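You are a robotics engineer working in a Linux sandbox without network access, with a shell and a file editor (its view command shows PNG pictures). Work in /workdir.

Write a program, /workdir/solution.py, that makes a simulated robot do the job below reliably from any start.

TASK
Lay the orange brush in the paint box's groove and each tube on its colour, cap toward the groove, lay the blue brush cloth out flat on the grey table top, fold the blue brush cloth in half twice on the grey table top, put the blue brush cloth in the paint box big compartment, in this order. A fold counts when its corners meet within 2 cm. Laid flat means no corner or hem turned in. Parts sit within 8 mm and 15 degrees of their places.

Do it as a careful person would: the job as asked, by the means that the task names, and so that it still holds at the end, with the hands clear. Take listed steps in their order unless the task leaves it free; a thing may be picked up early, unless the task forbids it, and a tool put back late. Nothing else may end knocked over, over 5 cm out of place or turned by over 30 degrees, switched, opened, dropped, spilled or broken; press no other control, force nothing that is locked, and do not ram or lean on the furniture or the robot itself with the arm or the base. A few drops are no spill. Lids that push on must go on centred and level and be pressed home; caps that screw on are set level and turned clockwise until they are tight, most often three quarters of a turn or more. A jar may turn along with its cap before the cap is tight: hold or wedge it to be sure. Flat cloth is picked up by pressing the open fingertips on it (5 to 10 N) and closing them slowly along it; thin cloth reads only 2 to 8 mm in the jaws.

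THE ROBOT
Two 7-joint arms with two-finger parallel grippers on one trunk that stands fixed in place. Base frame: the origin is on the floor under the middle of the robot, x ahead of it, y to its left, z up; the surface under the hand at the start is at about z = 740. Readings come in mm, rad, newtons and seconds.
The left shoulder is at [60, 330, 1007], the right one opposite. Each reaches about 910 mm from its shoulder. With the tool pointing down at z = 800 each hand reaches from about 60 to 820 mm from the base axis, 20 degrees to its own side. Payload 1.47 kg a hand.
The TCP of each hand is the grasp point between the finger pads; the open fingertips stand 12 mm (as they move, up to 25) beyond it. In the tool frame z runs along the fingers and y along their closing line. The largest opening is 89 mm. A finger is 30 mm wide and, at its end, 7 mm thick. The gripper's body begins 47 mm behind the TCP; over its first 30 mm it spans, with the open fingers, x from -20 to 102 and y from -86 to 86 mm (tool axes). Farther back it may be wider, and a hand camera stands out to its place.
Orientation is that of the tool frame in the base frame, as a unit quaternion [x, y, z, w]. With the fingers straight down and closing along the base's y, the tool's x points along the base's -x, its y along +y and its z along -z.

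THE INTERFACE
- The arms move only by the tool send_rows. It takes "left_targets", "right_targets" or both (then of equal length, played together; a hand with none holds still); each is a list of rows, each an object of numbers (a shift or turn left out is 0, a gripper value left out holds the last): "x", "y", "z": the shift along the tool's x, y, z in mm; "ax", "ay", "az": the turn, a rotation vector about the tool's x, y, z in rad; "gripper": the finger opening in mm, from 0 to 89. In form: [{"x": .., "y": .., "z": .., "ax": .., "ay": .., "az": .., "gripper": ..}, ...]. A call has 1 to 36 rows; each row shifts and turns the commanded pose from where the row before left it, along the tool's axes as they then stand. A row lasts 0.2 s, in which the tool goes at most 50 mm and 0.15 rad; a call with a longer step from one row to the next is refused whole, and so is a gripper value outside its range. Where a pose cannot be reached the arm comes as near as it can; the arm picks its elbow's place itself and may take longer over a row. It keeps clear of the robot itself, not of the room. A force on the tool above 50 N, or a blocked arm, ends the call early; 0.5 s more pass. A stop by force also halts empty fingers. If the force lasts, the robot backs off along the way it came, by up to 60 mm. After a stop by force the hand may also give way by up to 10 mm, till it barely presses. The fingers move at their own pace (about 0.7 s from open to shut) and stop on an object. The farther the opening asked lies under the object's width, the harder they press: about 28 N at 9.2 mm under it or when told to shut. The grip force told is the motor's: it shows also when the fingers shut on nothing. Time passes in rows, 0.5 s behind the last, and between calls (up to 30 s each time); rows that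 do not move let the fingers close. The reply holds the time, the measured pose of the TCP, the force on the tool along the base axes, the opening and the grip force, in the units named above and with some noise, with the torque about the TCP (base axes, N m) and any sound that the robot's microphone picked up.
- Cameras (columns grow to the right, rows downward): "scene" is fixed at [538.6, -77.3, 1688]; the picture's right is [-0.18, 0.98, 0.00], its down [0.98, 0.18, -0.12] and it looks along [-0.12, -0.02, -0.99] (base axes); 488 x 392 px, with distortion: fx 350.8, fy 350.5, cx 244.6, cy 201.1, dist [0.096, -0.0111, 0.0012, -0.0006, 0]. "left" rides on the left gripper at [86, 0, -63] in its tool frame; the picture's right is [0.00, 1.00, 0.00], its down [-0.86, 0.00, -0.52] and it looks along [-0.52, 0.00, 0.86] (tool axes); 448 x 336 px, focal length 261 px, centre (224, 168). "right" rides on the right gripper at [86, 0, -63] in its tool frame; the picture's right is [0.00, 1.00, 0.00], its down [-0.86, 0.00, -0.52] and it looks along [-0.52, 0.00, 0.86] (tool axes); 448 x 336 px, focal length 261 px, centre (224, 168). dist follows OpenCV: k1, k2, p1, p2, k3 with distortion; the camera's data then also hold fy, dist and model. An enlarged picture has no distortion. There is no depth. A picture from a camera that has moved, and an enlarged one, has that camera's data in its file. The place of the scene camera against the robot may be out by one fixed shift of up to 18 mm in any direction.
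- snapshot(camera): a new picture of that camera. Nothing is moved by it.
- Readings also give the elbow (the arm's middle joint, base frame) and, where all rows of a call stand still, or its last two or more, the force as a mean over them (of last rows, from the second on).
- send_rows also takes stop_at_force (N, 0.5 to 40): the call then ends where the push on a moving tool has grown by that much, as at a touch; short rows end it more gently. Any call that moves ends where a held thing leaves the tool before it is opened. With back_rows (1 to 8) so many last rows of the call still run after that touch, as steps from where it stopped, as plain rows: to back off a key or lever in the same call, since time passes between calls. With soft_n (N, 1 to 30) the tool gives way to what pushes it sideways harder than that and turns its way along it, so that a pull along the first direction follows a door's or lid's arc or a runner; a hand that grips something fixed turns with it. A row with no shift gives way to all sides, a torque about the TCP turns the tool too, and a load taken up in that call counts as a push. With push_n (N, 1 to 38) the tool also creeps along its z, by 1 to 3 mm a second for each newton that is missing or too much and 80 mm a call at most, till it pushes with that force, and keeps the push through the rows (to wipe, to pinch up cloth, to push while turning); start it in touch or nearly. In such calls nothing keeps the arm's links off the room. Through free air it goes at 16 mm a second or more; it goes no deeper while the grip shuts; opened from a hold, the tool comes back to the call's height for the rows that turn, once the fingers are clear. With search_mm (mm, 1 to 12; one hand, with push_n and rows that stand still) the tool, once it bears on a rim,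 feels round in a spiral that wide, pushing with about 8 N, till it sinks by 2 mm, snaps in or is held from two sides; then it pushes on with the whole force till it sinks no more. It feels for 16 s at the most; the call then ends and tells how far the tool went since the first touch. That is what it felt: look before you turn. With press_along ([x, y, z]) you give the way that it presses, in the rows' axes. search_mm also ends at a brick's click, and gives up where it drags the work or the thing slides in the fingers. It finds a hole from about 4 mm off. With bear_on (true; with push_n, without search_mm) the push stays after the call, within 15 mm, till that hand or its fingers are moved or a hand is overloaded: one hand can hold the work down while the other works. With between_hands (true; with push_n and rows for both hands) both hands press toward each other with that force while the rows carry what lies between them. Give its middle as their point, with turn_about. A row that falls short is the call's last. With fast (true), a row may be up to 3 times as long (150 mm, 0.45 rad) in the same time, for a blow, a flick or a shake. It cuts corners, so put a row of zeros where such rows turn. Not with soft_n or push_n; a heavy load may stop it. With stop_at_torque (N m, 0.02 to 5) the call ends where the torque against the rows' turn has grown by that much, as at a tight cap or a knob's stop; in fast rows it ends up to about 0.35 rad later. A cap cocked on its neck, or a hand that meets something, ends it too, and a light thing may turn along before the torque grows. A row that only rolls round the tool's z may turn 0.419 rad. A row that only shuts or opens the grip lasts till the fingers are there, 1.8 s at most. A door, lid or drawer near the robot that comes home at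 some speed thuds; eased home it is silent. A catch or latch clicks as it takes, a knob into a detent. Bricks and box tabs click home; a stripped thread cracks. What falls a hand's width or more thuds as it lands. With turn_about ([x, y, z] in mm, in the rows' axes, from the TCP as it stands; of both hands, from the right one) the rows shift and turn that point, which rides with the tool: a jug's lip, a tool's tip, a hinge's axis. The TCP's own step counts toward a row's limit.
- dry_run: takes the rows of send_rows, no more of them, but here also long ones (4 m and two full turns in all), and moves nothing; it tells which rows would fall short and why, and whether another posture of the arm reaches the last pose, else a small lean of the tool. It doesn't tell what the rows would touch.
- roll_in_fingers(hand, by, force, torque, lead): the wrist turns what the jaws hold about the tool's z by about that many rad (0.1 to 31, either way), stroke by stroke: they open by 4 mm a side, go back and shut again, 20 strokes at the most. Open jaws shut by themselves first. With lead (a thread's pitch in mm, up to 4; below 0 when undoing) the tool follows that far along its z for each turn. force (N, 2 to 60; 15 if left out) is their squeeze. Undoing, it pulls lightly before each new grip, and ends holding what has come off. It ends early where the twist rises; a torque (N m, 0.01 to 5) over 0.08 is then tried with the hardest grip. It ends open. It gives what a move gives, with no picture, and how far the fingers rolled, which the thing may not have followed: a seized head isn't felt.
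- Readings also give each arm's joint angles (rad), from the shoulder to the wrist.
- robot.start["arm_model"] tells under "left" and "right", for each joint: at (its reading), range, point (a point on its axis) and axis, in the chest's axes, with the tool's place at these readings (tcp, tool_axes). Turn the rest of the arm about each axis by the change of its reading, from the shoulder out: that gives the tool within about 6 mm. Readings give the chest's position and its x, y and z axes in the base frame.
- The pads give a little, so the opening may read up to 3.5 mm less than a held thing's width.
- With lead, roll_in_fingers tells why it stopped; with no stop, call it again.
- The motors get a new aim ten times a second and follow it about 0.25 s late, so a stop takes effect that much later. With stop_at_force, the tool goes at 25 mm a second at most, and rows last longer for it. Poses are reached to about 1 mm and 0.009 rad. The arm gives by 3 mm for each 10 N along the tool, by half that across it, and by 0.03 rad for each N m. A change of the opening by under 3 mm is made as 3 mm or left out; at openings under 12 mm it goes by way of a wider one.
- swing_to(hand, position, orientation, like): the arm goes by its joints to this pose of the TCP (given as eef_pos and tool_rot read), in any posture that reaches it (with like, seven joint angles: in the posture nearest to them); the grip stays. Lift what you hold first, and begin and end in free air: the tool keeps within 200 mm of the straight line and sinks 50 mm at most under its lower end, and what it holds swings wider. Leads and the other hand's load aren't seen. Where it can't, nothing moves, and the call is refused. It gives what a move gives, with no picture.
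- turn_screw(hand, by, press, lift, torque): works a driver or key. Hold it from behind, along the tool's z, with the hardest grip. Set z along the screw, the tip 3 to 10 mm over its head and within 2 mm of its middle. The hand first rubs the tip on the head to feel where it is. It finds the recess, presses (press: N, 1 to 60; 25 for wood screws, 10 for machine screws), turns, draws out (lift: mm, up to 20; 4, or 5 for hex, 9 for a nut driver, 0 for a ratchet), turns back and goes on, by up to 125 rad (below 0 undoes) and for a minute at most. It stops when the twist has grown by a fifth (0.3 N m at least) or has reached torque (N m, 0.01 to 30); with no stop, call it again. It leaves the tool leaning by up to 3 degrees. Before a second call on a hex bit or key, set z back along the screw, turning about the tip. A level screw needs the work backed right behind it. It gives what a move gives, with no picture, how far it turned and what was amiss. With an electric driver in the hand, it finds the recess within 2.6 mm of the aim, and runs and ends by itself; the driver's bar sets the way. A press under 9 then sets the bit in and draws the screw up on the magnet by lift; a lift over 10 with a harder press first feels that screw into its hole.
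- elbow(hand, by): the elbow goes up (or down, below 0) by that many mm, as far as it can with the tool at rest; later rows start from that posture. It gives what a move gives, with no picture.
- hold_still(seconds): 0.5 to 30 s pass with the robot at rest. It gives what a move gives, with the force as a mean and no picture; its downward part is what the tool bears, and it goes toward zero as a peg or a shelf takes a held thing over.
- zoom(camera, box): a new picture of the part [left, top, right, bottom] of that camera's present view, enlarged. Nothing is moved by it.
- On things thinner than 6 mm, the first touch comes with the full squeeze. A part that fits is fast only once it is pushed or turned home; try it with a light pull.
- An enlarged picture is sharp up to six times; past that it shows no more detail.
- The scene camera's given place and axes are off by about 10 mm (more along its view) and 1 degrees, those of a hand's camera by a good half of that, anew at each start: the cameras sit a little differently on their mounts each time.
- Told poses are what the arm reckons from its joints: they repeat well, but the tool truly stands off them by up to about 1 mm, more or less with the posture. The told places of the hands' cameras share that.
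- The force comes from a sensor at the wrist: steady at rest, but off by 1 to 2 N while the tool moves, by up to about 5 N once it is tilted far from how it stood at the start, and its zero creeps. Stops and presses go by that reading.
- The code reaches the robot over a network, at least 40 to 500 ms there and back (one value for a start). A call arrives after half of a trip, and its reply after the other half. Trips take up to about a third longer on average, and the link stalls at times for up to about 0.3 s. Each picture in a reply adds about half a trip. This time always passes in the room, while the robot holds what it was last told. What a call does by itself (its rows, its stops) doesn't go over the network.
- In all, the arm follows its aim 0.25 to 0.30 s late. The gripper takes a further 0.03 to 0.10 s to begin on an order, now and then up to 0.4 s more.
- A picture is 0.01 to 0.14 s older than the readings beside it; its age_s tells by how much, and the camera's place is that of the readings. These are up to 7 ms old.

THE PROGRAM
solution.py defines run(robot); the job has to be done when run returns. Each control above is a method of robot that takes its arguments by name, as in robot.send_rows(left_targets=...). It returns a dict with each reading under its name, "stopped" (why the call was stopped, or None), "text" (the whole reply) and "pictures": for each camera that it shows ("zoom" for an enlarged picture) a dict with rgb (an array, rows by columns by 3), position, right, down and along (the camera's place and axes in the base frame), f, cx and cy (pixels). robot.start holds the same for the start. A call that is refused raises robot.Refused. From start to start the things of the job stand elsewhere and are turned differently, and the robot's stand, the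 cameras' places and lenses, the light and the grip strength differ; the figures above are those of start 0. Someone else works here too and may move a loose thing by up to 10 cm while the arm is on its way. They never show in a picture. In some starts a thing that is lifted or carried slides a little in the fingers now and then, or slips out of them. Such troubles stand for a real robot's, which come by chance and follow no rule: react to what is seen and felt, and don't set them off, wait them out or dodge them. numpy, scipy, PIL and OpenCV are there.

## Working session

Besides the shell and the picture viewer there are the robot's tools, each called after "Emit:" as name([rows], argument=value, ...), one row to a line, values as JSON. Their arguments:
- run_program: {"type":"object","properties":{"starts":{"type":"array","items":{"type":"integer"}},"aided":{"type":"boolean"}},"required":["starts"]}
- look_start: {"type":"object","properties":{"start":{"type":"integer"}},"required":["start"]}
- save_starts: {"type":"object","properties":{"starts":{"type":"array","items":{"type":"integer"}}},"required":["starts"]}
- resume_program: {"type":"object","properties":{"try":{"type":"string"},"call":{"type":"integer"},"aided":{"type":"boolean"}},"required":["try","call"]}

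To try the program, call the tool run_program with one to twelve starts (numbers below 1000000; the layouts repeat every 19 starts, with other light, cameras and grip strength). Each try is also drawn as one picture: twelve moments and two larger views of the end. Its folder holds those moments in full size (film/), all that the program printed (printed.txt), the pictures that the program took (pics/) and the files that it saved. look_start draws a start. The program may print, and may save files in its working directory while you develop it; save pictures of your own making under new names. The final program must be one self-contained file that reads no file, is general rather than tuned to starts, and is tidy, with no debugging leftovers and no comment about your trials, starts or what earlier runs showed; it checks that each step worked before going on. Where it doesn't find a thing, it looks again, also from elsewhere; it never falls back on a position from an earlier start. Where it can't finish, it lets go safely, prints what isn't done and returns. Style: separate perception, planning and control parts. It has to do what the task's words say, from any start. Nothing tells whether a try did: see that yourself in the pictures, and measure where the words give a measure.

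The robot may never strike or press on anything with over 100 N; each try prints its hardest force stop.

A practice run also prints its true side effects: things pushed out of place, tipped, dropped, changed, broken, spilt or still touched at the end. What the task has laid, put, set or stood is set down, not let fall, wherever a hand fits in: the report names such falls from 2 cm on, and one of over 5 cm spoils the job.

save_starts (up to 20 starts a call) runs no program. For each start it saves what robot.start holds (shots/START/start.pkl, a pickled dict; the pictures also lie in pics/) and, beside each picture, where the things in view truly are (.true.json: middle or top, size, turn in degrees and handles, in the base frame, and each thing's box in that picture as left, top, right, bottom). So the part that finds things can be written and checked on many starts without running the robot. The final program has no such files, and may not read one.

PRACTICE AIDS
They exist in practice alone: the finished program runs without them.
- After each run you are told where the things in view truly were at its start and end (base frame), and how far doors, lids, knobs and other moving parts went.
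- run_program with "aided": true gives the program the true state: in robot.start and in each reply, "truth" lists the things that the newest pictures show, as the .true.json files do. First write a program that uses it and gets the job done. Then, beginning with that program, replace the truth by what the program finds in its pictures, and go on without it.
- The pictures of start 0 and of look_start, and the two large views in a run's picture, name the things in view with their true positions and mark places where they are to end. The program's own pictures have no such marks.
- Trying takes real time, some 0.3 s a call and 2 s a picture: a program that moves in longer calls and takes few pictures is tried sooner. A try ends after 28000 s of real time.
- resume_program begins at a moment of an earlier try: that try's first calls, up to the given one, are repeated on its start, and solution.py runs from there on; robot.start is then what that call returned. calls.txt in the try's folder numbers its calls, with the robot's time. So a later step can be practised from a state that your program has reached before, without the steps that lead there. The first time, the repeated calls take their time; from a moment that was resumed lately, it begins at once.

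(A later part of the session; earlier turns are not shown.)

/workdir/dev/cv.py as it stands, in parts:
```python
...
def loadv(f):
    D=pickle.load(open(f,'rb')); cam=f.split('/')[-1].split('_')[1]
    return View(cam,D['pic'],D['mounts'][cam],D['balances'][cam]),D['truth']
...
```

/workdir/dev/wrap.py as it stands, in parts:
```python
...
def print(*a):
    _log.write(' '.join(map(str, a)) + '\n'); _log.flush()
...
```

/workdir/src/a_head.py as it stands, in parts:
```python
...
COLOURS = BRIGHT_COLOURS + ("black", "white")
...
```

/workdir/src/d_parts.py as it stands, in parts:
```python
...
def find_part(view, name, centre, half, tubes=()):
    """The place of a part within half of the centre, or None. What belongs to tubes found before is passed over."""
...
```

```bash
cd /workdir && cat src/g_control.py; cat dev/wrap.py dev/xn.py
```

```text
# ======================================================================================================================
# Control
# ======================================================================================================================

class Unfinished(Exception):
    """A step cannot be done."""


class Arms:
    """Drives the two hands by poses in the base frame."""

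    def __init__(self, robot):
        self.robot = robot
        self.reading = robot.start
        self.aims = {hand: self.pose(hand) for hand in HANDS}

    def pose(self, hand):
        axes = Rotation.from_quat(self.reading[f"{hand}_tool_rot"]).as_matrix()
        p = np.array(self.reading[f"{hand}_eef_pos"], float)
        lean = unit(axes[:2, 2]) * math.acos(min(1.0, -axes[2, 2]))
        yaw = angle_of((lean_matrix(lean).T @ axes)[:, 1]) - PI / 2
        wrist = wrist_middle(hand, p) + SIDE[hand] * self.reading[f"{hand}_joint angles"][6]
        return Pose(p, wrist + wrap(yaw - wrist), lean)

    def opening(self, hand):
        return self.reading[f"{hand}_opening"]

    @staticmethod
    def rows(poses):
        """The steps from each pose to the next, in the tool's axes."""
        rows = []
        for a, b in zip(poses, poses[1:]):
            step = np.r_[a.axes.T @ (b.p - a.p), Rotation.from_matrix(a.axes.T @ b.axes).as_rotvec()]
            rows.append(dict(zip(("x", "y", "z", "ax", "ay", "az"), step.tolist())))
            if b.opening is not None:
                rows[-1]["gripper"] = float(b.opening)
        return rows

    def play(self, paths, **options):
        """Plays a row for each step of each hand's path. True if nothing stopped them and none fell short."""
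        count = max(len(path) for path in paths.values()) - 1
        size = math.ceil(count / math.ceil(count / 36))
        compared = slice(2 if "push_n" in options else 3)
        for first in range(0, count, size):
            parts = {hand: path[first:first + size + 1] for hand, path in paths.items()}
            self.reading = self.robot.send_rows(**{f"{hand}_targets": self.rows(part) for hand, part in parts.items()},
                                                **options)
            done = not self.reading["stopped"] and all(
                distance(self.pose(hand).p[compared], part[-1].p[compared]) < 8 for hand, part in parts.items())
            if not done:
                break
        for hand, path in paths.items():
            pose, end = self.pose(hand), path[-1]
            there = done and not options and distance(pose.p, end.p) < 2.5 and abs(pose.axes - end.axes).max() < 0.02
            self.aims[hand] = end.raised(0.0) if there else pose
        return done

    def move(self, ways, step=45.0, **options):
        """Takes the hands through their poses together, by at most step mm a row."""
        paths = {hand: [self.aims[hand]] for hand in ways}
        for stage in zip(*ways.values()):
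            legs = [(paths[hand], paths[hand][-1], pose) for hand, pose in zip(ways, stage)]
            count = max(max(distance(a.p, b.p) / step, (abs(b.yaw - a.yaw) + distance(a.lean, b.lean)) / 0.14)
                        for _, a, b in legs)
            count = max(1, math.ceil(count - 1e-6))
            for path, a, b in legs:
                path += [a.toward(b, (k + 1) / count) for k in range(count)]
        return self.play(paths, **options)

    def go(self, hand, *poses, step=45.0, **options):
        return self.move({hand: poses}, step, **options)

    def grip(self, hands, openings, **options):
        return self.play({hand: [self.aims[hand]] + [self.aims[hand].raised(0.0, o) for o in openings]
                          for hand in hands}, **options)

    def is_at(self, hand, goal, mm):
        pose = self.pose(hand)
        return distance(pose.p, goal.p) < mm and abs(pose.axes - goal.axes).max() < 0.015 * mm

    def is_wound(self, hand, twist):
        """Whether the shoulder is near its end, or the upper arm twisted by more than so much."""
        joints = self.reading[f"{hand}_joint angles"]
        return abs(joints[0]) > 2.2 or abs(joints[2]) > twist

    def rise(self, hand):
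        """Up to the travelling height, and outward first if the arm is cramped. True if the hand is well clear then."""
        for out in (0, 60):
            here = self.aims[hand]
            xy = here.p[:2] + out * unit(here.p[:2] - SHOULDER[hand][:2])
            self.go(hand, Pose(at(xy, here.p[2] + out / 2), here.yaw, here.lean),
                    air_pose(hand, xy, max(here.p[2], TRAVEL_Z), here.yaw))
            if self.aims[hand].p[2] > TRAVEL_Z - 60:
                return True
        return False

    def unwind(self, hand, goal):
        """Changes the arm's posture high over the table, and comes down to the goal."""
        if not self.rise(hand):
            return
        above = air_pose(hand, goal.p[:2], TRAVEL_Z, goal.yaw) if goal.p[2] < TRAVEL_Z else goal
        with suppress(self.robot.Refused):
            self.reading = self.robot.swing_to(hand=hand, position=above.p.tolist(), like=easy_posture(hand, above),
                                               orientation=Rotation.from_matrix(above.axes).as_quat().tolist())
        self.aims[hand] = self.pose(hand)
        self.go(hand, goal)

    def route(self, hand, goal):
        """The way to a goal above all that lies on the table."""
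        here = self.aims[hand]
        up = air_pose(hand, here.p[:2], HOVER_Z, here.yaw) if here.p[2] < HOVER_Z - 10 else here
        return [up, goal.at_height(max(goal.p[2], HOVER_Z), goal.opening), goal]

    def travel(self, goals, twist=PI):
        """Takes the hands to their goals. True if they got there."""
        for _ in range(2):
            self.move({hand: self.route(hand, goal) for hand, goal in goals.items()})
            if all(self.is_at(hand, goal, 2.5) for hand, goal in goals.items()):
                break
        for hand, goal in goals.items():
            if self.is_wound(hand, twist) or not self.is_at(hand, goal, 6):
                self.unwind(hand, goal)
        return all(self.is_at(hand, goal, 6) for hand, goal in goals.items())

    def hover(self, goals, twist=PI):
        """Takes the hands to where their work begins, after an idle one has made way."""
        self.rest(*(hand for hand in HANDS if hand not in goals))
        if not self.travel(goals, twist):
            self.rest(*goals)
            if not self.travel(goals, twist):
                raise Unfinished("the hands cannot get there")

    def rest(self, *hands):
        goals = {hand: rest_pose(hand, self.aims[hand].yaw) for hand in hands}
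        goals = {hand: goal for hand, goal in goals.items() if distance(goal.p, self.aims[hand].p) > 10}
        if goals:
            self.travel(goals)

    def set_down(self, hands):
        """Lowers what the hands still hold, where they are, and lets go of it."""
        for hand in hands:
            if self.reading[f"{hand}_finger_force"] > 5 and self.opening(hand) > 1.2:
                self.go(hand, self.aims[hand].at_height(TABLE_Z + 35), step=5, stop_at_force=4)
                self.let_go(hand, min(self.opening(hand) + 12, OPEN))

    def clear(self):
        self.set_down(HANDS)
        self.rest(*HANDS)

    # ---- The brush and the tubes ----

    def take(self, hand, plan, aside=0.0):
        """From above a part: down round it, grip and lift. True if it is in the fingers."""
        pose = Pose(plan.take.p + aside * plan.take.axes[:, 1], plan.take.yaw, plan.take.lean)
        self.go(hand, pose.raised(45, plan.opening), pose.at_height(max(pose.p[2] + 16, RIM_Z + 30)), step=20)
        if not self.go(hand, pose, step=4, stop_at_force=4) and self.pose(hand).p[2] > pose.p[2] + plan.slack:
            self.go(hand, pose.raised(45), step=20)
            return False
        self.grip([hand], [plan.width, plan.width - 9.5, plan.width - 9.5])
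        if not self.holds(hand, plan):
            self.let_go(hand, plan.opening)
            return False
        return self.go(hand, plan.way[0], step=12) and self.holds(hand, plan)

    def holds(self, hand, plan):
        return plan.width - 6.5 < self.opening(hand) < plan.width + 9

    def lay(self, hand, plan):
        """Carries the part to its place and sets it down; if the way is barred, it is set down there."""
        arrived = self.go(hand, *plan.way[1:], step=30)
        if self.holds(hand, plan):
            self.go(hand, plan.lay if arrived else self.aims[hand].at_height(plan.lay.p[2]), step=5, stop_at_force=5)
        self.let_go(hand, max(self.opening(hand), plan.width) + 4.5)

    def let_go(self, hand, opening):
        self.grip([hand], [opening, opening])
        self.go(hand, self.aims[hand].raised(45), step=15)

    def slide(self, tracks, yaws, step, top=TABLE_Z, force=5):
        """From above the tracks' starts: presses the shut fingers on what lies there and draws it along them."""
        def touching(hand, xy, dz):
            return tip_pose(hand, xy, top + dz, yaws[hand], 0.0, opening=0.0)

        self.move({hand: [touching(hand, track[0], 35)] for hand, track in tracks.items()}, 25)
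        self.move({hand: [touching(hand, track[0], 4)] for hand, track in tracks.items()}, 12)
        self.grip(tracks, [0] * 4, push_n=force)
        dz = {hand: self.aims[hand].p[2] - touching(hand, track[0], 0).p[2] for hand, track in tracks.items()}
        self.move({hand: [touching(hand, xy, dz[hand]) for xy in track[1:]] for hand, track in tracks.items()}, step,
                  push_n=force)
        self.move({hand: [air_pose(hand, self.aims[hand].p[:2], HOVER_Z, yaws[hand])] for hand in tracks}, 30)

    # ---- The cloth ----

    def pinch(self, pinches, harder):
        """From above the cloth: presses on it, shuts slowly and lifts a little. True if every hand has its layers."""
        force = max(pinch.force for pinch in pinches.values()) + harder
        self.move({hand: [pinch.pose(pinch.opening, 35)] for hand, pinch in pinches.items()}, 25)
        self.move({hand: [pinch.pose(pinch.opening, 4)] for hand, pinch in pinches.items()}, 12)
        self.grip(pinches, [None] * 5, push_n=force)
        self.play({hand: pinch.closing() for hand, pinch in pinches.items()}, push_n=force)
        self.move({hand: [self.aims[hand].raised(15)] for hand in pinches}, 8)
        if self.has_cloth(pinches):
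            return True
        self.move({hand: [self.aims[hand].raised(-8)] for hand in pinches}, 8)
        self.move({hand: pinch.undoing() for hand, pinch in pinches.items()}, 12)
        return False

    def has_cloth(self, pinches):
        return all(pinch.reads[0] < self.opening(hand) < pinch.reads[1] for hand, pinch in pinches.items())

    def handle(self, work):
        """With the cloth in hand: brings it to its place and lets go."""
        self.move({hand: handling.way for hand, handling in work.items()}, 14)
        if all(self.is_at(hand, handling.way[-1], 40) for hand, handling in work.items()):
            self.move({hand: handling.out for hand, handling in work.items()}, 12)
        self.set_down(work)




# ---------------- development wrapper ----------------
import pickle, sys, traceback, time
np.set_printoptions(precision=1, suppress=True, linewidth=220)
_log = open('log.txt', 'w')
def print(*a):
    _log.write(' '.join(map(str, a)) + '\n'); _log.flush()
def _stack():
    f = sys._getframe(2); names = []
    while f and len(names) < 6:
        if not f.f_code.co_name.startswith(('_', '<')): names.append(f.f_code.co_name)
        f = f.f_back
    return names
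class Spy:
    def __init__(s, r): s.r = r; s.start = r.start; s.Refused = r.Refused; s.n = 0; s.truth = None; s.t = 0
    def __getattr__(s, name):
        def call(**kw):
            r = getattr(s.r, name)(**kw); s.n += 1; st = _stack(); s.t = r.get('time_s', s.t)
            if name in ('snapshot', 'zoom'):
                pic = r['pictures']['zoom' if name == 'zoom' else kw['camera']]; s.truth = r.get('truth')
                tag = '-'.join([n for n in st if n not in ('look', 'look_down', 'look_round', 'run', 'main', 'call')][:3])
                pickle.dump(dict(pic=pic, truth=s.truth, mounts=JOB[0].eyes.mounts, balances=JOB[0].eyes.balances), open(f"p{s.n:03d}_{kw['camera']}_{tag}.pkl", 'wb'))
                print(f'[{s.n}] PIC', kw['camera'], tag)
            elif name == 'send_rows':
                hs = [h for h in HANDS if h + '_targets' in kw]
                print(f"[{s.n}] t={s.t} {'/'.join(st[1:4])}", *[f"{h[0]} {r[h+'_eef_pos']} F={r[h+'_wrist_force']} o={r[h+'_opening']} j={np.round(r[h+'_joint angles'][:3],1)}" for h in hs])
                if r['stopped']: print('   STOP', r['stopped'][:140])
                for l in r['text'].split('\n'):
                    if 'short' in l or 'sound' in l.lower(): print('   SHORT', l[:200])
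            else: print(f'[{s.n}] SWING', name, kw.get('hand'), st[1:5], r[kw['hand'] + '_joint angles'], r['stopped'])
            return r
        return call
JOB = []; SPY = []
_init = Job.__init__
def _job_init(self, robot):
    _init(self, robot); JOB.append(self)
Job.__init__ = _job_init
def _true(name):
    for t in SPY[0].truth or []:
        if t['name'] == name: return t
_fc = find_cloth
def find_cloth(view, *a, **k):
    c = _fc(view, *a, **k); t = _true('blue brush cloth')
    if c is not None:
        print('CLOTH', c.corners.round().astype(int).tolist(), 'len', c.lengths, 'gaps', c.gaps, 'area', round(c.area / np.prod(CLOTH_SIDES), 3), c.whole)
    if t:
        C = np.array(t['own_corners'])
        print('TRUE ', C.astype(int).tolist(), t['top_z'], t['lies_open'], {f'{i}{j}': (round(distance(C[i, :2], C[j, :2])), round(distance(C[i], C[j]))) for i in range(4) for j in range(i + 1, 4) if distance(C[i], C[j]) < 100})
    return c
_cal = calibrate
def calibrate(*a):
    r = _cal(*a); print('CAL', r[0].xy, round(math.degrees(r[0].yaw), 2), round(r[2], 2)); return r
_hc = Arms.has_cloth
def _has(self, p):
    for h in p: print('PINCH', h, 0, self.opening(h))
    return _hc(self, p)
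Arms.has_cloth = _has
_st = Cloth.still_there
def _still(self, v, *a, **k):
    r = _st(self, v, *a, **k)
    if not r: print('NOTE not still there', v.camera)
    return r
Cloth.still_there = _still
_cp = confirm_part
def confirm_part(v, n, p):
    r = _cp(v, n, p)
    if r is None: print('NOTE unconfirmed', n)
    return r
_sl = Job.see_layout
def _see_layout(self, *a, **k):
    L = _sl(self, *a, **k); out = []
    for n, p in self.parts.items():
        t = _true('orange brush' if n == BRUSH else n + ' small tube')
        out.append(f"{n}:{p.xy.round().astype(int).tolist()},{math.degrees(wrap(p.yaw)):.0f}" + (f" e{(p.xy - t['centre'][:2]).round().astype(int).tolist()}" if t else ''))
    print('LAYOUT', self.box.xy, f'{math.degrees(self.box.yaw):.1f}', ' '.join(out).replace(', ', ','))
    return L
Job.see_layout = _see_layout
_run = run
def run(robot):
    spy = Spy(robot); SPY.append(spy)
    try: globals().get('experiment', _run)(spy)
    except Exception: print('CRASH', traceback.format_exc())
    print('END t', spy.t)
def quad_idx(C):
    C = np.array(C, float)[:, :2]; o = np.argsort(C[:, 0]); return np.r_[o[:2][np.argsort(-C[o[:2], 1])], o[2:][np.argsort(C[o[2:], 1])]]
def resume(robot):
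    job = setup(robot); v = job.eyes.look('right'); job.cloth = find_cloth(v, v.position[:2], 400); return job
def rep(job, tag):
    t = _true('blue brush cloth'); C = np.array(t['own_corners'], float); C = C[np.argsort(C[:, 2], kind='stable')]
    print('RES', tag, *[','.join(str(int(x)) for x in (p - C[0]).round()) for p in C[1:]], f'max {max(distance(a, b) for a in C for b in C):.0f}', 'len', job.cloth.lengths.round().astype(int).tolist(), 'top', t['top_z'], t['lies_open'])
def put(job, **k):
    job.see_box(); job.handle_cloth(lambda c: carry_to_box(c, job.box, **k)); job.see_cloth("left", job.box.to_base((COMPARTMENT_U, 0))); rep(job, f'box {k}')
    print('RES in', (job.box.to_own(job.cloth.corners) - (COMPARTMENT_U, 0)).round().astype(int).tolist())
def fold2(job, **k):
    job.handle_cloth(second_fold); job.see_cloth("right", job.cloth.centre - (0, 70)); rep(job, f'f2 {k}')
def sh(job, tag, h):
    job.eyes.look(h); t = _true('blue brush cloth')
    if t is None: job.eyes.look('scene'); t = _true('blue brush cloth')
    if t is None: print('RES', tag, 'none'); return
    C = np.array(t['own_corners'], float)
    if not hasattr(job, 'order'): job.order = np.argsort(C[:, 2], kind='stable')
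    C = C[job.order]
    print('RES', tag, f'o{job.arms.opening(h):.1f}', *[','.join(str(int(x)) for x in (p - C[0]).round()) for p in C[1:]], f'm{max(distance(a, b) for a in C for b in C):.0f}')
def drag(job, h, hem, inward, bite, gap, force, stations, near_yaw, out=None, step=14):
    """stations: (u, v, up, turn, lean) of the held point, u from the compartment's middle"""
    A = job.arms; held = hem + inward * (bite - 3); p = Pinch(h, held, inward, jaw_yaw(inward, near_yaw), bite + gap, True, force, 1.0)
    A.hover({h: p.pose(p.opening).at_height(HOVER_Z, p.opening)}); sh(job, 'pre', h); A.pinch({h: p}, 0); sh(job, 'up', h)
    u0, v0 = job.box.to_own(held) - (COMPARTMENT_U, 0)
    def P(u, v, up, turn=0.0, lean=0.0, opening=None, on=0.0):
        d = heading(angle_of(inward) + turn)
        return tip_pose(h, job.box.to_base((COMPARTMENT_U + u, v)) - d * on, TABLE_Z + up, p.yaw + turn, opening or 8, d * lean, opening)
    S = stations(u0, v0)
    for k, s in enumerate(S):
        A.go(h, P(*s), step=step); sh(job, f's{k}', h)
    u, v, up, turn, lean = S[-1]
    out = out or ((3, 0, 1, 14), (10, 1, 1, 30), (22, 6, 0.8, 45), (36, 25, 0.4, 45), (36, 100, 0, 45))
    A.go(h, *[P(u, v, up + z, turn, lean * l, o, on) for on, z, l, o in out], step=12)
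    job.see_cloth("left", job.box.to_base((COMPARTMENT_U, 0))); sh(job, f'end {job.cloth.lengths.round().astype(int).tolist()}', 'left')
def spine(job, along=0.5): c = job.cloth; return c.corners[FAR_LEFT] + c.side(FAR_LEFT) * along, left_of(unit(c.side(FAR_LEFT)))
def spine_drag(job, bite, gap, force, up, along=0.5, h='right', **k):
    drag(job, h, *spine(job, along), bite, gap, force, lambda u, v: [(u * 0.7, v + 60, up, 0, 0), (0, -190, up, 0, 0), (0, -60, up, 0, 0), (0, 85 - bite, up, 0, 0), (0, 115 - bite, 18, 0, 0.2)], SIDE[h] * PI, **k)

def stepwise(job, work, step=14, outstep=12):
    (h, w), = work.items(); A = job.arms
    A.hover({h: w.pinch.pose(w.pinch.opening).at_height(HOVER_Z, OPEN)}, twist=0.9); sh(job, 'pre', h)
    A.pinch({h: w.pinch}, 0); sh(job, 'up', h)
    for k, p in enumerate(w.way): A.go(h, p, step=step); sh(job, f'w{k}', h)
    for k, ps in enumerate((w.out[:2], w.out[2:])): A.go(h, *ps, step=outstep); sh(job, f'o{k}', h)
    job.see_cloth("left", job.box.to_base((COMPARTMENT_U, 0))); rep(job, 'box {}')
    print('RES in', (job.box.to_own(job.cloth.corners) - (COMPARTMENT_U, 0)).round().astype(int).tolist())

def peek(job, xy, tag, hand='right', yaw=0.0, lean=0.45, dist=150):
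    """oblique close picture of a table point; camera comes from the side opposite to heading(yaw)"""
    pose = Pose((0, 0, 0), wrist_yaw(hand, xy, yaw), heading(yaw) * lean, OPEN)
    along = pose.axes @ np.array([-0.52, 0, 0.86]); up = pose.axes @ np.array([0.86, 0, 0.52])
    pose.p = at(xy, TABLE_Z + 5) - dist * unit(along + 0.25 * up) - pose.axes @ CAMERA_IN_TOOL
    if pose.p[2] < TABLE_Z + 60: print('RES low', pose.p); pose.p[2] = TABLE_Z + 60
    job.arms.hover({hand: pose}); v = job.eyes.look(hand); cv2.imwrite(f'peek_{tag}.png', v.pic['rgb'][..., ::-1])
    t = _true('blue brush cloth'); print('RES peek', tag, t and t['top_z'])
def patx(job, xy, force=8, hand='right', yaw=-PI):
    A = job.arms; A.hover({hand: air_pose(hand, xy, HOVER_Z, yaw, 0)})
    A.go(hand, tip_pose(hand, xy, TABLE_Z + 35, yaw, 0, opening=0), step=25); A.go(hand, tip_pose(hand, xy, TABLE_Z + 6, yaw, 0, opening=0), step=8)
    A.grip([hand], [0] * 8, push_n=force); A.go(hand, A.aims[hand].raised(30), A.aims[hand].raised(90), step=12)
def spy_zoom(job, xy, tag, half=62):
    if not hasattr(job, 'sv'): job.sv = job.eyes.look('scene')
    c, r = job.sv.project(at(xy, TABLE_Z)); W, H = job.sv.rgb.shape[1::-1]
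    z = job.arms.robot.zoom(camera='scene', box=[int(max(c - half, 0)), int(max(r - half, 0)), int(min(c + half, W)), int(min(r + half, H))])['pictures']['zoom']
    v = View('scene', z); P = at(grid(np.arange(xy[0] + 150, xy[0] - 120, -1), np.arange(xy[1] + 135, xy[1] - 135, -1)), 750).reshape(270, 270, 3); uv = v.project(P).astype(np.float32)
    cv2.imwrite(f'peek_{tag}.png', np.clip(cv2.remap(v.rgb, uv[..., 0], uv[..., 1], cv2.INTER_CUBIC), 0, 255).astype(np.uint8)[..., ::-1])
def carry3(cloth, box, stations, bite=65.0):
    corner, tip = cloth.corners[NEAR_LEFT], cloth.corners[FAR_RIGHT]
    inward = unit(tip - corner); held = corner + (bite - 3) * inward
    lying = Place(cloth.centre, angle_of(cloth.side(NEAR_RIGHT) - cloth.side(FAR_LEFT)))
    (u0, v0), (u1, v1) = box.to_own(held), lying.to_own(held) + (COMPARTMENT_U + 6, 5)
    turn = wrap(box.yaw - lying.yaw)
    hand = min(HANDS, key=lambda hand: max(distance(p, SHOULDER[hand][:2]) for p in (held, box.to_base((u1, v1)))))
    yaw = jaw_yaw(inward, wrist_middle(hand, box.to_base((u0, v0 / 2))))
    pinch = Pinch(hand, held, inward, yaw, opening=bite + 8, at_edge=True, force=12, reads=(3.2, OPEN))
    def pose(u, v, up, twist, lean=0.0, opening=None, on=0.0):
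        back = heading(angle_of(inward) + turn + twist)
        return tip_pose(hand, box.to_base((u, v)) - on * back, TABLE_Z + up, yaw + turn + twist, opening or 8, 0.2 * lean * back, opening)
    S = stations(u0, v0, u1, v1); u, v, z, tw, _ = S[-1]
    return {hand: Handling(pinch, [pose(*s) for s in S], [pose(u, v, z + up, tw, lean, opening, on) for on, up, lean, opening in WAY_OUT])}
def watched(job, work, step=14):
    (h, w), = work.items(); A = job.arms
    A.hover({h: w.pinch.pose(w.pinch.opening).at_height(HOVER_Z, OPEN)}, twist=0.9)
    A.pinch({h: w.pinch}, 0)
    for k, p in enumerate(w.way):
        A.go(h, p, step=step); spy_zoom(job, p.p[:2] + (20, -60), f'{k}'); t = _true('blue brush cloth')
        if t: print('RES', f'w{k}', round(math.degrees(angle_of(np.mean(t['own_corners'], 0)[:2] - p.p[:2])) + 40))
    A.go(h, *w.out, step=12)
    c = job.see_cloth("left", job.box.to_base((COMPARTMENT_U, 0))); rep(job, 'box {}'); spy_zoom(job, c.centre - (15, 0), 'z')
    print('RES in', (job.box.to_own(job.cloth.corners) - (COMPARTMENT_U, 0)).round().astype(int).tolist())
def carry4(cloth, box, stations, bite=65.0):
    corner, tip = cloth.corners[NEAR_LEFT], cloth.corners[FAR_RIGHT]
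    inward = unit(tip - corner); held = corner + (bite - 3) * inward
    lying = Place(cloth.centre, angle_of(cloth.side(NEAR_RIGHT) - cloth.side(FAR_LEFT)))
    (u0, v0), (u1, v1) = box.to_own(held), (COMPARTMENT_U, 0) - left_of(lying.to_own(held))
    turn = wrap(box.yaw - lying.yaw)
    hand = min(HANDS, key=lambda hand: max(distance(p, SHOULDER[hand][:2]) for p in (held, box.to_base((u1, v1)))))
    yaw = jaw_yaw(inward, wrist_middle(hand, box.to_base((u0, v0 / 2))) + PI / 4)
    pinch = Pinch(hand, held, inward, yaw, opening=bite + 8, at_edge=True, force=12, reads=(3.2, OPEN))
    def pose(u, v, up, twist, lean=0.0, opening=None, on=0.0):
        back = heading(angle_of(inward) + turn + twist)
        return tip_pose(hand, box.to_base((u, v)) - on * back, TABLE_Z + up, yaw + turn + twist, opening or 8, 0.2 * lean * back, opening)
    S = stations(u0, v0, u1, v1); u, v, z, tw, _ = S[-1]
    return {hand: Handling(pinch, [pose(*s) for s in S], [pose(u, v, z + up, tw, lean, opening, on) for on, up, lean, opening in WAY_OUT])}
def rep_in(job):
    C = job.box.to_own(job.cloth.corners) - (COMPARTMENT_U, 0); print('RES in', C.round().astype(int).tolist())
def shot(job, tag, h='right'):
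    v = job.eyes.look(h); cv2.imwrite(f'peek_{tag}.png', v.pic['rgb'][..., ::-1]); t = _true('blue brush cloth')
    print('RES', tag, job.arms.opening('right'), t and t['own_corners'], t and t['top_z'])
def hem_share(job, cloth):
    v = job.eyes.look('right'); out = []
    for ins in (5, 10, 15):
        P = at([cloth.inside(FAR_LEFT, s, ins) for s in range(20, 165, 10)], TABLE_Z + 1)
        out.append(''.join('-' if not ok else ('#' if c > 0.5 else ('d' if g < 45 else '.')) for ok, c, g in zip(v.sees(P), v.sample('cloth', P), v.sample('G', P))))
    print('RES hem', *out)
def put_back(p, out=22, lean=0.4):
    def pose(on, up, l, opening=None):
        return tip_pose(p.hand, p.held - (out + on) * p.inward, TABLE_Z + 8 + up, p.yaw, opening or 6, lean * l * p.inward, opening)
    return [pose(-12, 16, 0.5), pose(0, 0, 1)] + [pose(*s) for s in WAY_OUT]
```

```bash
cd /workdir && cat dev/ev.py; cat dev/t.py; cat dev/util.py; ls runs/055_start342 | head -40; ls runs | sed 's/_start.*//' | sort | uniq -c | tail -30
```

```text
import sys; A=sys.argv[1:]; sys.argv=['x']
exec(open('dev/cv.py').read().replace("__main__","no"))
import time
fs=[f for r in A for f in sorted(glob.glob(f'runs/{r}_start*/p*_left_see_box-see_layout*.pkl'))][::3]
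E=[];miss=0;t0=time.time();n=0
for f in fs:
    v,T=loadv(f)
    if not T: continue
    n+=1; c=[t for t in T if t['name']=='paint box big compartment'][0]; c=np.array(c['top'][:2] if 'top' in c else c['centre'][:2])-(74,0)
    P={}
    for name in COLOURS+(BRUSH,):
        t=[t for t in T if t['name']==('orange brush' if name==BRUSH else name+' small tube')]
        p=find_part(v,name,c,230,[q for o,q in P.items() if BRUSH not in (name,o)])
        if p: P[name]=p
        if not t: continue
        if not p: miss+=1; continue
        e=p.to_own(t[0]['centre'][:2]); E.append(e)
        if abs(e[1])>3 or abs(e[0])>4.5: print(f[5:25],name,e.round(1))
E=np.array(E); print(n,'views',len(E),'miss',miss,'rms',np.sqrt((E**2).mean(0)).round(2),'s/view',round((time.time()-t0)/n,1))
import sys; sys.argv=['x']
exec(open('dev/cv.py').read().replace("__main__","no"))
ims=[]
for r,y,ks in ((342,184,(-4,-3,-2,-1)),(348,291,(-7,-6,-2,-1))):
  fs=sorted(glob.glob(f'runs/055_start{r}/p*left_see_box.pkl'))
  for k in ks:
    v,T=loadv(fs[k])
    im,px=top(v,np.array([328,y-15.]),70,55,0.45,z=756)
    F=PATTERNS['white'].find(v,np.array([437,y-105.]),230,turns(7.5),2.0,count=8)
    print(fs[k][-22:-13],*[f'{sc:.2f} {p.xy.round().astype(int).tolist()} {math.degrees(wrap(p.yaw)):.0f} {PATTERNS["white"].contrasts(v,p).round(2)}' for sc,p in F[:2]],sep=' | ')
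    p=PATTERNS['white'].refine(v,Place((324,y),math.radians(-3))); print('    true',round(PATTERNS['white'].score(v,p),2),p.xy.round(),PATTERNS['white'].contrasts(v,p).round(2))
    ims.append(im)
sheet(ims,8)
import numpy as np, cv2, json, pickle
from PIL import Image
def load(path):
    if path.endswith('.pkl'): return pickle.load(open(path,'rb'))['pic']
    d=json.load(open(path[:-4]+'.json')); d={k:(np.array(v) if isinstance(v,list) else v) for k,v in d.items()}
    d['rgb']=np.array(Image.open(path).convert('RGB')); return d
def proj(p,P):
    d=np.asarray(P,float)-p['position']; z=d@p['along']; x=d@p['right']/z; y=d@p['down']/z
    if 'dist' in p:
        k1,k2,p1,p2,k3=p['dist']; r=x*x+y*y; k=1+r*(k1+r*(k2+r*k3))
        x,y=x*k+2*p1*x*y+p2*(r+2*x*x), y*k+p1*(r+2*y*y)+2*p2*x*y
    return np.stack([p['cx']+p['f']*x,p['cy']+p.get('fy',p['f'])*y],-1)
def ortho(p,x0,x1,y0,y1,z,res=1.0,grid=50):
    # picture: up = +x, left = +y
    xs=np.arange(x1,x0,-res); ys=np.arange(y1,y0,-res)
    P=np.stack(np.broadcast_arrays(xs[:,None],ys[None,:],z),-1)
    uv=proj(p,P).astype(np.float32)-0.5
    im=cv2.remap(p['rgb'],uv[...,0],uv[...,1],cv2.INTER_CUBIC)
    if grid:
        for x in range(int(np.ceil(x0/grid))*grid,int(x1),grid):
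            r=int(round((x1-x)/res)); cv2.line(im,(0,r),(8,r),(255,0,255),1); cv2.putText(im,str(x),(9,r+4),0,0.35,(255,0,255))
            for y in range(int(np.ceil(y0/grid))*grid,int(y1),grid):
                cv2.circle(im,(int(round((y1-y)/res)),r),1,(255,0,255),-1)
        for y in range(int(np.ceil(y0/grid))*grid,int(y1),grid):
            c=int(round((y1-y)/res)); cv2.line(im,(c,0),(c,8),(255,0,255),1); cv2.putText(im,str(y),(c-10,20),0,0.35,(255,0,255))
    return im
def save(im,f): Image.fromarray(im).save(f)
calls.txt
film
film.png
log.txt
p022_left_see_cloth.pkl
p025_left_close.pkl
p026_right_close.pkl
p036_left_see_cloth.pkl
p039_left_see_box.pkl
p042_left_close.pkl
p048_left_see_box.pkl
p051_left_close.pkl
p063_left_see_box.pkl
p066_left_close.pkl
p077_left_see_box.pkl
p080_left_close.pkl
p091_left_see_box.pkl
p094_left_close.pkl
p105_left_see_box.pkl
p108_left_close.pkl
p119_left_see_box.pkl
p122_left_close.pkl
p133_left_see_box.pkl
p135_left_close.pkl
p146_left_see_box.pkl
pics
printed.txt
solution.py
      1 026
      1 027
     12 028
      1 029
      1 030
      1 031
      1 032
      1 033
      1 034
      1 035
     12 036
      1 037
      1 038
     12 039
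      6 040
      8 041
      1 042
     10 043
     10 044
      1 045
      1 046
      1 047
      8 048
      1 049
      1 050
      1 051
      1 052
      1 053
      6 054
     10 055
```

```bash
cd /workdir && cat src/c_box.py; cat dev/rp.py
```

```text
# ---- The box ----

def rib_lines():
    """Points on the pale strips and dividers, and the direction across each."""
    strips = at(grid(STRIP_U, np.linspace(-118, 118, 26)), RIB_Z - 3.0)
    dividers = at(grid(np.arange(-155, -60, 9.0), DIVIDER_V), RIB_Z - 3.0)
    return np.vstack([strips, dividers]), np.array([(1.0, 0, 0)] * len(strips) + [(0, 1.0, 0)] * len(dividers))


def box_pattern(dz=0.0):
    """The box, dz higher than it stands: so it looks to a camera whose place is off along its view."""
    def strips(shifts):
        return at(grid(np.add.outer(STRIP_U, shifts).ravel(), np.linspace(-118, 118, 26)), RIB_Z + dz)

    def side(sign, outs):
        return at(grid(np.arange(-170, 41, 15), sign * (BOX_HALF[1] + np.array(outs))), RIM_Z + dz)

    labels = at(grid(LABEL_U + np.linspace(-16, 16, 5), np.add.outer(SLOT_V, (-7, 0, 7)).ravel()), FLOOR_Z + 4 + dz)
    bare = at(grid([-150, -135, GROOVE_U], SLOT_V), FLOOR_Z + dz)
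    return Pattern(RIB_Z + dz, [("pale", strips([-1, 1]), strips([-8, 8]), 0.2), ("paint", labels, bare, 0.5)]
                   + [("pale", side(sign, (7, 13, 20, 28)), side(sign, (-6, -11, -16)), 0.5) for sign in (1, -1)])


def wall_pattern():
    """The outer edges of the near wall and the side walls: brown within, grey without."""
    def near(outs):
        return at(grid(-BOX_HALF[0] - np.array(outs), np.arange(-125, 126, 10)), RIM_Z)

    def side(sign, outs):
        return at(grid(np.arange(-170, 171, 10), sign * (BOX_HALF[1] + np.array(outs))), RIM_Z)

    within, without = (-2, -4), (2.5, 4)
    return Pattern(RIM_Z, [("warm", near(within), near(without), 0.2)]
                   + [("warm", side(sign, within), side(sign, without), 0.2) for sign in (1, -1)])


RIBS = rib_lines()
WALLS = wall_pattern()
BOX_PATTERNS = [box_pattern(dz) for dz in (0.0, -20.0, 20.0)]


def find_box(view, centre, half, yaws):
    """A rough place of the box, or None."""
    found = [pattern.find(view, centre, half, yaws, 3.0)[:1] for pattern in BOX_PATTERNS]
    score, box = max(sum(found, []), key=lambda found: found[0], default=(0.0, None))
    return box if score > 0.3 else None


def grey_balance(view, box):
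    """Channel gains that make the table top round the box grey."""
    u, v = BOX_HALF
    ring = np.vstack([grid(-u - np.arange(15, 30, 3), np.arange(-v, v, 3)),
                      grid(np.arange(-u, 0, 3), -v - np.arange(15, 70, 3))])
    points = box.to_base(at(ring, TABLE_Z))
    rgb = np.stack([view.sample(channel, points[view.sees(points)]) for channel in "RGB"], 1) + 1.0
    rgb = rgb[(rgb.min(1) > 60) & (rgb.max(1) < 250) & (rgb.max(1) < 1.35 * rgb.min(1))]
    return np.median(rgb[:, [1]] / rgb, 0) if len(rgb) > 50 else np.ones(3)


def see_ribs(view, box, reach):
    """The rib points that are seen from nearly above, within reach of the model: (points, across, their pixels)."""
    points, across = RIBS
    offsets = np.arange(-reach - 4.0, reach + 4.01, 0.25)
    track = box.to_base(points[:, None] + offsets[:, None] * across[:, None])
    profiles = np.exp(view.sample("pale", track))
    ridge = -ndimage.gaussian_filter1d(profiles, 7.0, order=2, mode="nearest")[:, 16:-16]
    ridge /= profiles.mean(1, keepdims=True)
    best, rows = ridge.argmax(1), np.arange(len(points))
    slant = abs(((box.to_own(view.position) - points[:, :2]) * across[:, :2]).sum(1)) / (view.position[2] - RIB_Z)
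    good = (view.sees(track).all(1) & (slant < 0.42) & (ridge[rows, best] > 0.001) & (best > 0)
            & (best < ridge.shape[1] - 1))
    return points[good], across[good], view.project(track[rows, best + 16])[good]


def rib_errors(view, box, seen):
    """How far, in mm across the ribs, the model stands from where they were seen."""
    points, across, pixels = seen
    here = view.project(box.to_base(points))
    step = view.project(box.to_base(points + across)) - here
    normal = (view.project(box.to_base(points + across[:, [1, 0, 2]])) - here)[:, ::-1] * (1, -1)
    return ((pixels - here) * normal).sum(1) / (step * normal).sum(1)


def fit_box(view, box):
    """The box fitted to its ribs from a close guess, or None if they are not there."""
    for reach in (5.0, 2.5):
        seen = see_ribs(view, box, reach)
        if len(seen[0]) < 20:
            return None
        p = optimize.least_squares(lambda p: np.r_[rib_errors(view, box.moved(p[0], p[1], p[2] / 100), seen), 0.05 * p],
                                   np.zeros(3), loss="cauchy", f_scale=0.6).x
        box = box.moved(p[0], p[1], p[2] / 100)
    on_strips, on_dividers = (seen[1][abs(rib_errors(view, box, seen)) < 1.2] > 0).sum(0)[:2]
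    return box if on_strips >= 20 and on_dividers >= 10 and np.all(WALLS.contrasts(view, box) > 0.35) else None


def read_labels(view, box):
    """The slot of each colour, or None if the labels are not plain to see."""
    patch = grid(LABEL_U + np.linspace(-12, 12, 5), np.linspace(-5, 5, 3))
    points = np.array([box.to_base(at(patch + (0, v), FLOOR_Z)) for v in SLOT_V])
    match = np.array([view.sample(colour, points).mean(1) for colour in COLOURS])
    rows, slots = optimize.linear_sum_assignment(-match)
    return dict(zip(COLOURS, slots.tolist())) if np.sort(match[rows, slots])[1] > 0.3 else None


def see_labels(view, box, slots):
    """The middles of the brightly coloured labels that show whole: (points in the box's frame, their pixels)."""
    points, pixels = [], []
    for colour in BRIGHT_COLOURS:
        point = np.array([LABEL_U, SLOT_V[slots[colour]], FLOOR_Z])
        chart = Chart(box.to_base(point)[:2], 65.0, FLOOR_Z, 0.5)
        weight = view.sample(colour, chart.points) * view.sees(chart.points)
        blobs, _ = ndimage.label(ndimage.binary_opening(weight > 0.5, iterations=6))
        for k in range(1, blobs.max() + 1):
            middle = chart.xy(ndimage.center_of_mass(blobs == k))
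            area = (blobs == k).sum() * chart.step ** 2 / LABEL_AREA
            whole = view.sees(chart.points[ndimage.binary_dilation(blobs == k, iterations=4)]).all()
            if whole and 0.7 < area < 1.35 and distance(middle, box.to_base(point)[:2]) < 35:
                points.append(point)
                pixels.append(view.project(at(middle, FLOOR_Z)))
    return np.reshape(points, (-1, 3)), np.reshape(pixels, (-1, 2))


def calibrate(views, guesses, slots):
    """From views of the box and its rough place in each: its true place, each camera's mount, and the worst misfit."""
    cameras = sorted({view.camera for view in views})
    spread = np.tile((4.0, 4.0, 8.0, 0.008, 0.008, 0.008), len(cameras))
    labels = [see_labels(view, guess, slots) for view, guess in zip(views, guesses)]
    ribs = []

    def unpack(p):
        mounts = dict(zip(cameras, (p[3:] * spread).reshape(-1, 6)))
        for view in views:
            view.set_mount(mounts[view.camera])
        return guesses[0].moved(p[0], p[1], p[2] / 100), mounts

    def label_errors(view, box, seen):
        points = box.to_base(seen[0])
        scale = np.linalg.norm(points - view.position, axis=1, keepdims=True) / view.pic["f"]
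        return ((seen[1] - view.project(points)) * scale).ravel()

    def errors(p):
        box = unpack(p)[0]
        return np.concatenate([2.0 * label_errors(view, box, seen) for view, seen in zip(views, labels)]
                              + [0.6 * rib_errors(view, box, seen) for view, seen in zip(views, ribs)] + [p[3:]])

    p = np.zeros(3 + len(spread))
    for reach in (4.0, 2.5, 2.5):
        p = optimize.least_squares(errors, p, loss="soft_l1", f_scale=1.0).x
        box, mounts = unpack(p)
        ribs = [see_ribs(view, box, reach) for view in views]
    misfit = max(abs(label_errors(view, box, seen)).mean() if len(seen[0]) > 1 else np.inf
                 for view, seen in zip(views, labels))
    return box, mounts, misfit


# rp.py run: for tries of the final build, redo the survey offline and write p*.pkl + log.txt
import sys,glob,json,pickle,os
from PIL import Image
exec(''.join(open(f).read() for f in sorted(glob.glob('src/*.py'))))
class Stub:
    def __init__(s,*a): pass
    def __getattr__(s,n): return lambda *a,**k: True
Arms=Stub
def load(f):
    d=json.load(open(f[:-4]+'.json')); d['rgb']=np.array(Image.open(f).convert('RGB')); return d
for d in sorted(glob.glob(f'runs/{sys.argv[1]}_start*')):
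    fs=[f for f in sorted(glob.glob(d+'/pics/*.png')) if not os.path.basename(f).startswith('000')]; it=iter(fs)
    class R:
        def snapshot(s,camera):
            f=next(it); assert camera in f,(f,camera); return {'pictures':{camera:load(f)}}
    job=Job(R()); job.survey()
    open(d+'/log.txt','w').write(f'CAL [{job.box.xy[0]:.1f} {job.box.xy[1]:.1f}] {math.degrees(job.box.yaw):.2f} 0\n')
    for f in it:
        n,cam=os.path.basename(f)[:-4].split('_'); pic=load(f); z=pic['position'][2]-740; down=pic['along'][2]<-0.98
        tag='see_cloth' if down and z>500 else 'see_box' if down else 'close'
        pickle.dump(dict(pic=pic,truth=None,mounts=job.eyes.mounts,balances=job.eyes.balances),open(f'{d}/p{n}_{cam}_{tag}.pkl','wb'))
    print(d,job.box.xy.round(1),job.eyes.balances['left'].round(2))
```

```bash
cd /workdir && cat dev/cv.py; python dev/t.py
```

```text
import sys,glob,pickle
exec(''.join(open(f).read() for f in sorted(glob.glob('src/[a-e]_*.py'))))
from PIL import Image
def loadv(f):
    D=pickle.load(open(f,'rb')); cam=f.split('/')[-1].split('_')[1]
    return View(cam,D['pic'],D['mounts'][cam],D['balances'][cam]),D['truth']
def top(v,c,hx,hy,res=1.0,z=743,gain=True):
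    xs=np.arange(c[0]+hx,c[0]-hx,-res); ys=np.arange(c[1]+hy,c[1]-hy,-res)
    P=at(grid(xs,ys),z).reshape(len(xs),len(ys),3); uv=v.project(P).astype(np.float32)
    im=cv2.remap(v.rgb,uv[...,0],uv[...,1],cv2.INTER_CUBIC)
    return np.ascontiguousarray(np.clip(im,0,255).astype(np.uint8)),lambda p:(int((c[1]+hy-p[1])/res),int((c[0]+hx-p[0])/res))
def sheet(ims,cols,out='v/a.png'):
    h=min(i.shape[0] for i in ims); w=min(i.shape[1] for i in ims); ims=[i[:h,:w] for i in ims]
    while len(ims)%cols: ims.append(ims[0]*0)
    Image.fromarray(np.vstack([np.hstack(ims[i:i+cols]) for i in range(0,len(ims),cols)])).save(out)
def runs(pre): return sorted(glob.glob(f'runs/{pre}_start*'),key=lambda d:int(d.split('start')[1]))
if __name__=='__main__':
    # cv.py run glob index cols hx hy res
    pre,g,k,cols,hx,hy,res=sys.argv[1:8]; ims=[]
    for d in runs(pre):
        fs=sorted(glob.glob(d+'/p*_'+g+'.pkl'))
        try: f=fs[int(k)]
        except IndexError: continue
        v,T=loadv(f); t=[x for x in T or [] if x['name']=='blue brush cloth']; c=find_cloth(v,v.position[:2],400)
        if c is None: continue
        im,px=top(v,c.centre,int(hx),int(hy),float(res))
        for p in c.corners: cv2.circle(im,px(p),2,(255,0,255),-1)
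        for i,p in enumerate(t[0]['own_corners'] if t else []): cv2.circle(im,px(p),2,[(255,0,0),(0,160,0),(255,255,0),(0,0,0)][i],-1)
        cv2.putText(im,d.split('start')[1],(3,12),0,0.45,(255,0,255)); ims.append(im)
    sheet(ims,int(cols))
/p105_lef | 0.33 [324, 183] -2 [0.56 1.11 1.43 1.44] | 0.25 [307, 16] 178 [0.61 0.72 1.18 1.39]
    true 0.36 [324. 186.] [0.77 0.87 1.43 1.43]
/p119_lef | 0.38 [324, 186] -2 [0.72 1.27 1.43 1.16] | 0.25 [306, 16] 178 [0.6  0.78 1.08 1.41]
    true 0.4 [324. 186.] [0.77 1.11 1.43 1.28]
/p133_lef | 0.42 [324, 186] -2 [0.82 1.1  1.42 1.36] | 0.26 [307, 16] 178 [0.69 0.75 1.08 1.35]
    true 0.42 [324. 186.] [0.82 1.12 1.42 1.34]
/p146_lef | 0.33 [310, 7] 85 [0.71 0.77 1.31 2.42] | 0.33 [324, 187] -2 [0.68 1.09 1.43 1.07]
    true 0.33 [324. 187.] [0.68 1.09 1.43 1.07]
/p118_lef | 0.46 [630, 296] 98 [0.97 0.97 1.26 1.89] | 0.38 [322, 285] -7 [0.91 0.93 1.43 1.13]
    true 0.38 [323. 286.] [0.92 0.93 1.43 1.13]
/p132_lef | 0.47 [321, 291] 0 [1.1  0.97 1.43 1.37] | 0.22 [285, 136] -86 [0.42 0.87 1.43 1.39]
    true 0.47 [321. 291.] [1.1  0.97 1.43 1.37]
/p225_lef | 0.32 [309, 107] 84 [0.7  0.76 1.3  2.09] | 0.25 [308, 172] -87 [0.47 0.81 1.36 2.23]
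    true 0.46 [322. 291.] [1.08 0.93 1.43 1.48]
/p229_lef | 0.34 [308, 107] 84 [0.72 0.77 1.3  2.13] | 0.28 [286, 173] -91 [0.51 0.88 1.38 1.87]
    true 0.51 [321. 289.] [1.15 1.07 1.43 1.37]
```

View /workdir/v/a.png

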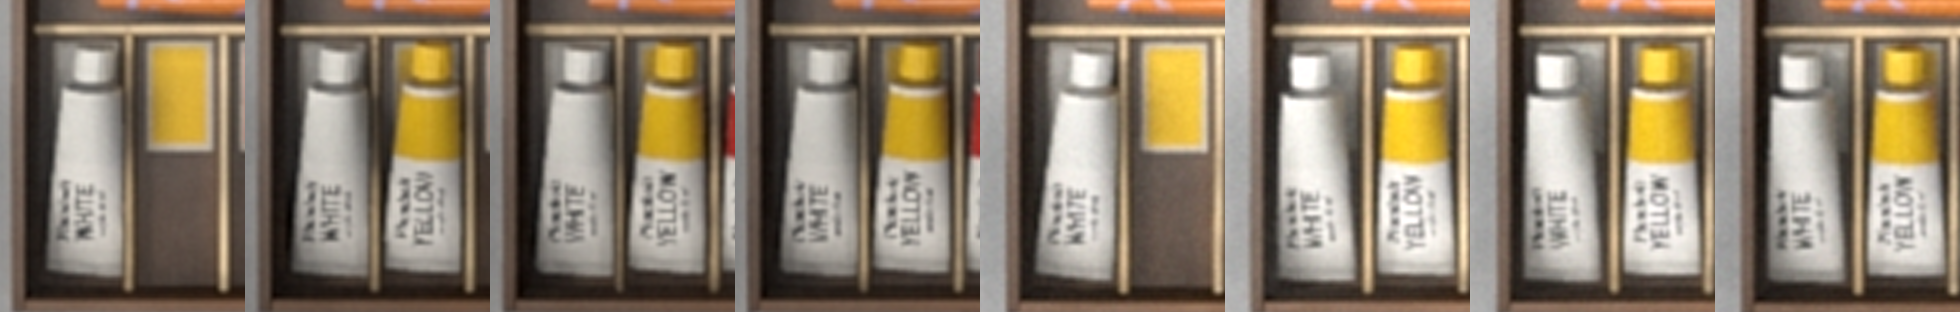

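```bash
cd /workdir && python - <<'EOF'
import sys; sys.argv=['x']
exec(open('dev/cv.py').read().replace("__main__","no"))
from collections import Counter
fs=sorted(glob.glob('runs/0*_start*/p*_left_see_box*.pkl'))
print(len(fs), Counter(f.split('/')[1][:3] for f in fs))
v,T=loadv(sorted(glob.glob('runs/044_start*/p*_left_see_box-see_layout*.pkl'))[0])
for t in T: print({k:t[k] for k in t})
EOF
```

```text
1098 Counter({'039': 179, '041': 140, '036': 119, '020': 114, '043': 104, '055': 103, '044': 101, '054': 85, '048': 80, '040': 70, '042': 1, '046': 1, '047': 1})
{'name': 'white small tube', 'centre': [548.0, 246.0, 754.0], 'size': [106.0, 35.0, 25.0], 'yaw': -90.0, 'tilt': 7, 'foot_top_z': [734.0, 773.0]}
{'name': 'yellow small tube', 'centre': [444.0, 114.0, 754.0], 'size': [106.0, 35.0, 25.0], 'yaw': 90.0, 'tilt': 7, 'foot_top_z': [734.0, 773.0]}
{'name': 'red small tube', 'centre': [548.0, 114.0, 754.0], 'size': [106.0, 35.0, 25.0], 'yaw': 90.0, 'tilt': 7, 'foot_top_z': [734.0, 773.0]}
{'name': 'green small tube', 'centre': [444.0, 246.0, 754.0], 'size': [106.0, 35.0, 25.0], 'yaw': -90.0, 'tilt': 7, 'foot_top_z': [734.0, 773.0]}
{'name': 'blue small tube', 'centre': [496.0, 114.0, 754.0], 'size': [106.0, 35.0, 25.0], 'yaw': 90.0, 'tilt': 7, 'foot_top_z': [734.0, 773.0]}
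{'name': 'black small tube', 'centre': [496.0, 246.0, 754.0], 'size': [106.0, 35.0, 25.0], 'yaw': -90.0, 'tilt': 7, 'foot_top_z': [734.0, 773.0]}
{'name': 'orange brush', 'centre': [589.0, 180.0, 752.0], 'size': [207.0, 13.0, 12.0], 'yaw': -90.0, 'tilt': 0, 'foot_top_z': [746.0, 758.0]}
{'name': 'blue brush cloth', 'centre': [810.0, 102.0, 746.0], 'corners': [[640.0, 235.0, 741.0], [673.0, -64.0, 741.0], [938.0, -24.0, 741.0], [918.0, 273.0, 741.0]], 'top_z': 783.0, 'own_corners': [[640.0, 235.0, 741.0], [673.0, -64.0, 741.0], [938.0, -24.0, 741.0], [918.0, 273.0, 741.0]], 'lies_open': 0.78}
{'name': 'grey table top', 'top': [573.0, -270.0, 740.0], 'size': [1210.0, 705.0], 'yaw': 90.0}
{'name': 'paint box big compartment', 'top': [512.0, 180.0, 746.0], 'size': [258.0, 196.0], 'yaw': -90.0}
{'name': 'folded t-shirt', 'centre': [385.0, -693.0, 771.0], 'size': [215.0, 244.0, 21.0], 'yaw': -89.0, 'tilt': 0, 'foot_top_z': [761.0, 781.0]}
{'name': 'folded t-shirt', 'centre': [393.0, -688.0, 750.0], 'size': [215.0, 244.0, 21.0], 'yaw': -91.0, 'tilt': 0, 'foot_top_z': [738.0, 762.0]}
{'name': 'paint box', 'centre': [438.0, 180.0, 753.0], 'size': [270.0, 356.0, 26.0], 'yaw': -90.0, 'tilt': 0, 'foot_top_z': [740.0, 766.0]}
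{'name': 'canvas key', 'centre': [389.0, 419.0, 759.0], 'size': [18.0, 50.0, 5.0], 'yaw': -180.0, 'tilt': 0, 'foot_top_z': [757.0, 762.0]}
{'name': 'canvas key', 'centre': [337.0, 419.0, 759.0], 'size': [18.0, 50.0, 5.0], 'yaw': -180.0, 'tilt': 0, 'foot_top_z': [757.0, 762.0]}
{'name': 'canvas key', 'centre': [441.0, 419.0, 759.0], 'size': [18.0, 50.0, 5.0], 'yaw': -180.0, 'tilt': 0, 'foot_top_z': [757.0, 762.0]}
```

```bash
cd /workdir && cat > dev/wcache.py <<'EOF'
# cache of box views: other tubes' places and the white tube's true place
import sys; part=int(sys.argv[1]); sys.argv=['x']
exec(open('dev/cv.py').read().replace("__main__","no"))
import re
fs=[f for r in ('039','041','044','054','040','043','048','055') for f in sorted(glob.glob(f'runs/{r}_start*/p*_left_see_box*.pkl'))]
fs=fs[part::2]
out=[]
for f in fs:
    v,T=loadv(f)
    m=re.search(r'CAL \[\s*([\d.]+)\s+([\d.]+)\s*\] (\S+)',open(f.rsplit('/',1)[0]+'/log.txt').read())
    if not m: continue
    c=np.array([float(m[1]),float(m[2])])
    P={}
    for name in COLOURS[:-1]:
        p=find_part(v,name,c,230,list(P.values()))
        if p: P[name]=p
    t=[t for t in T or [] if t['name']=='white small tube']
    out.append(dict(f=f,c=c,others={n:(p.xy,p.yaw) for n,p in P.items()},t=t[0] if t else None))
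pickle.dump(out,open(f'v/wcache{part}.pkl','wb')); print(len(out))
EOF
export OMP_NUM_THREADS=1; (timeout 570 python dev/wcache.py 0 & timeout 570 python dev/wcache.py 1 & wait)
```

```text
(no output)
```

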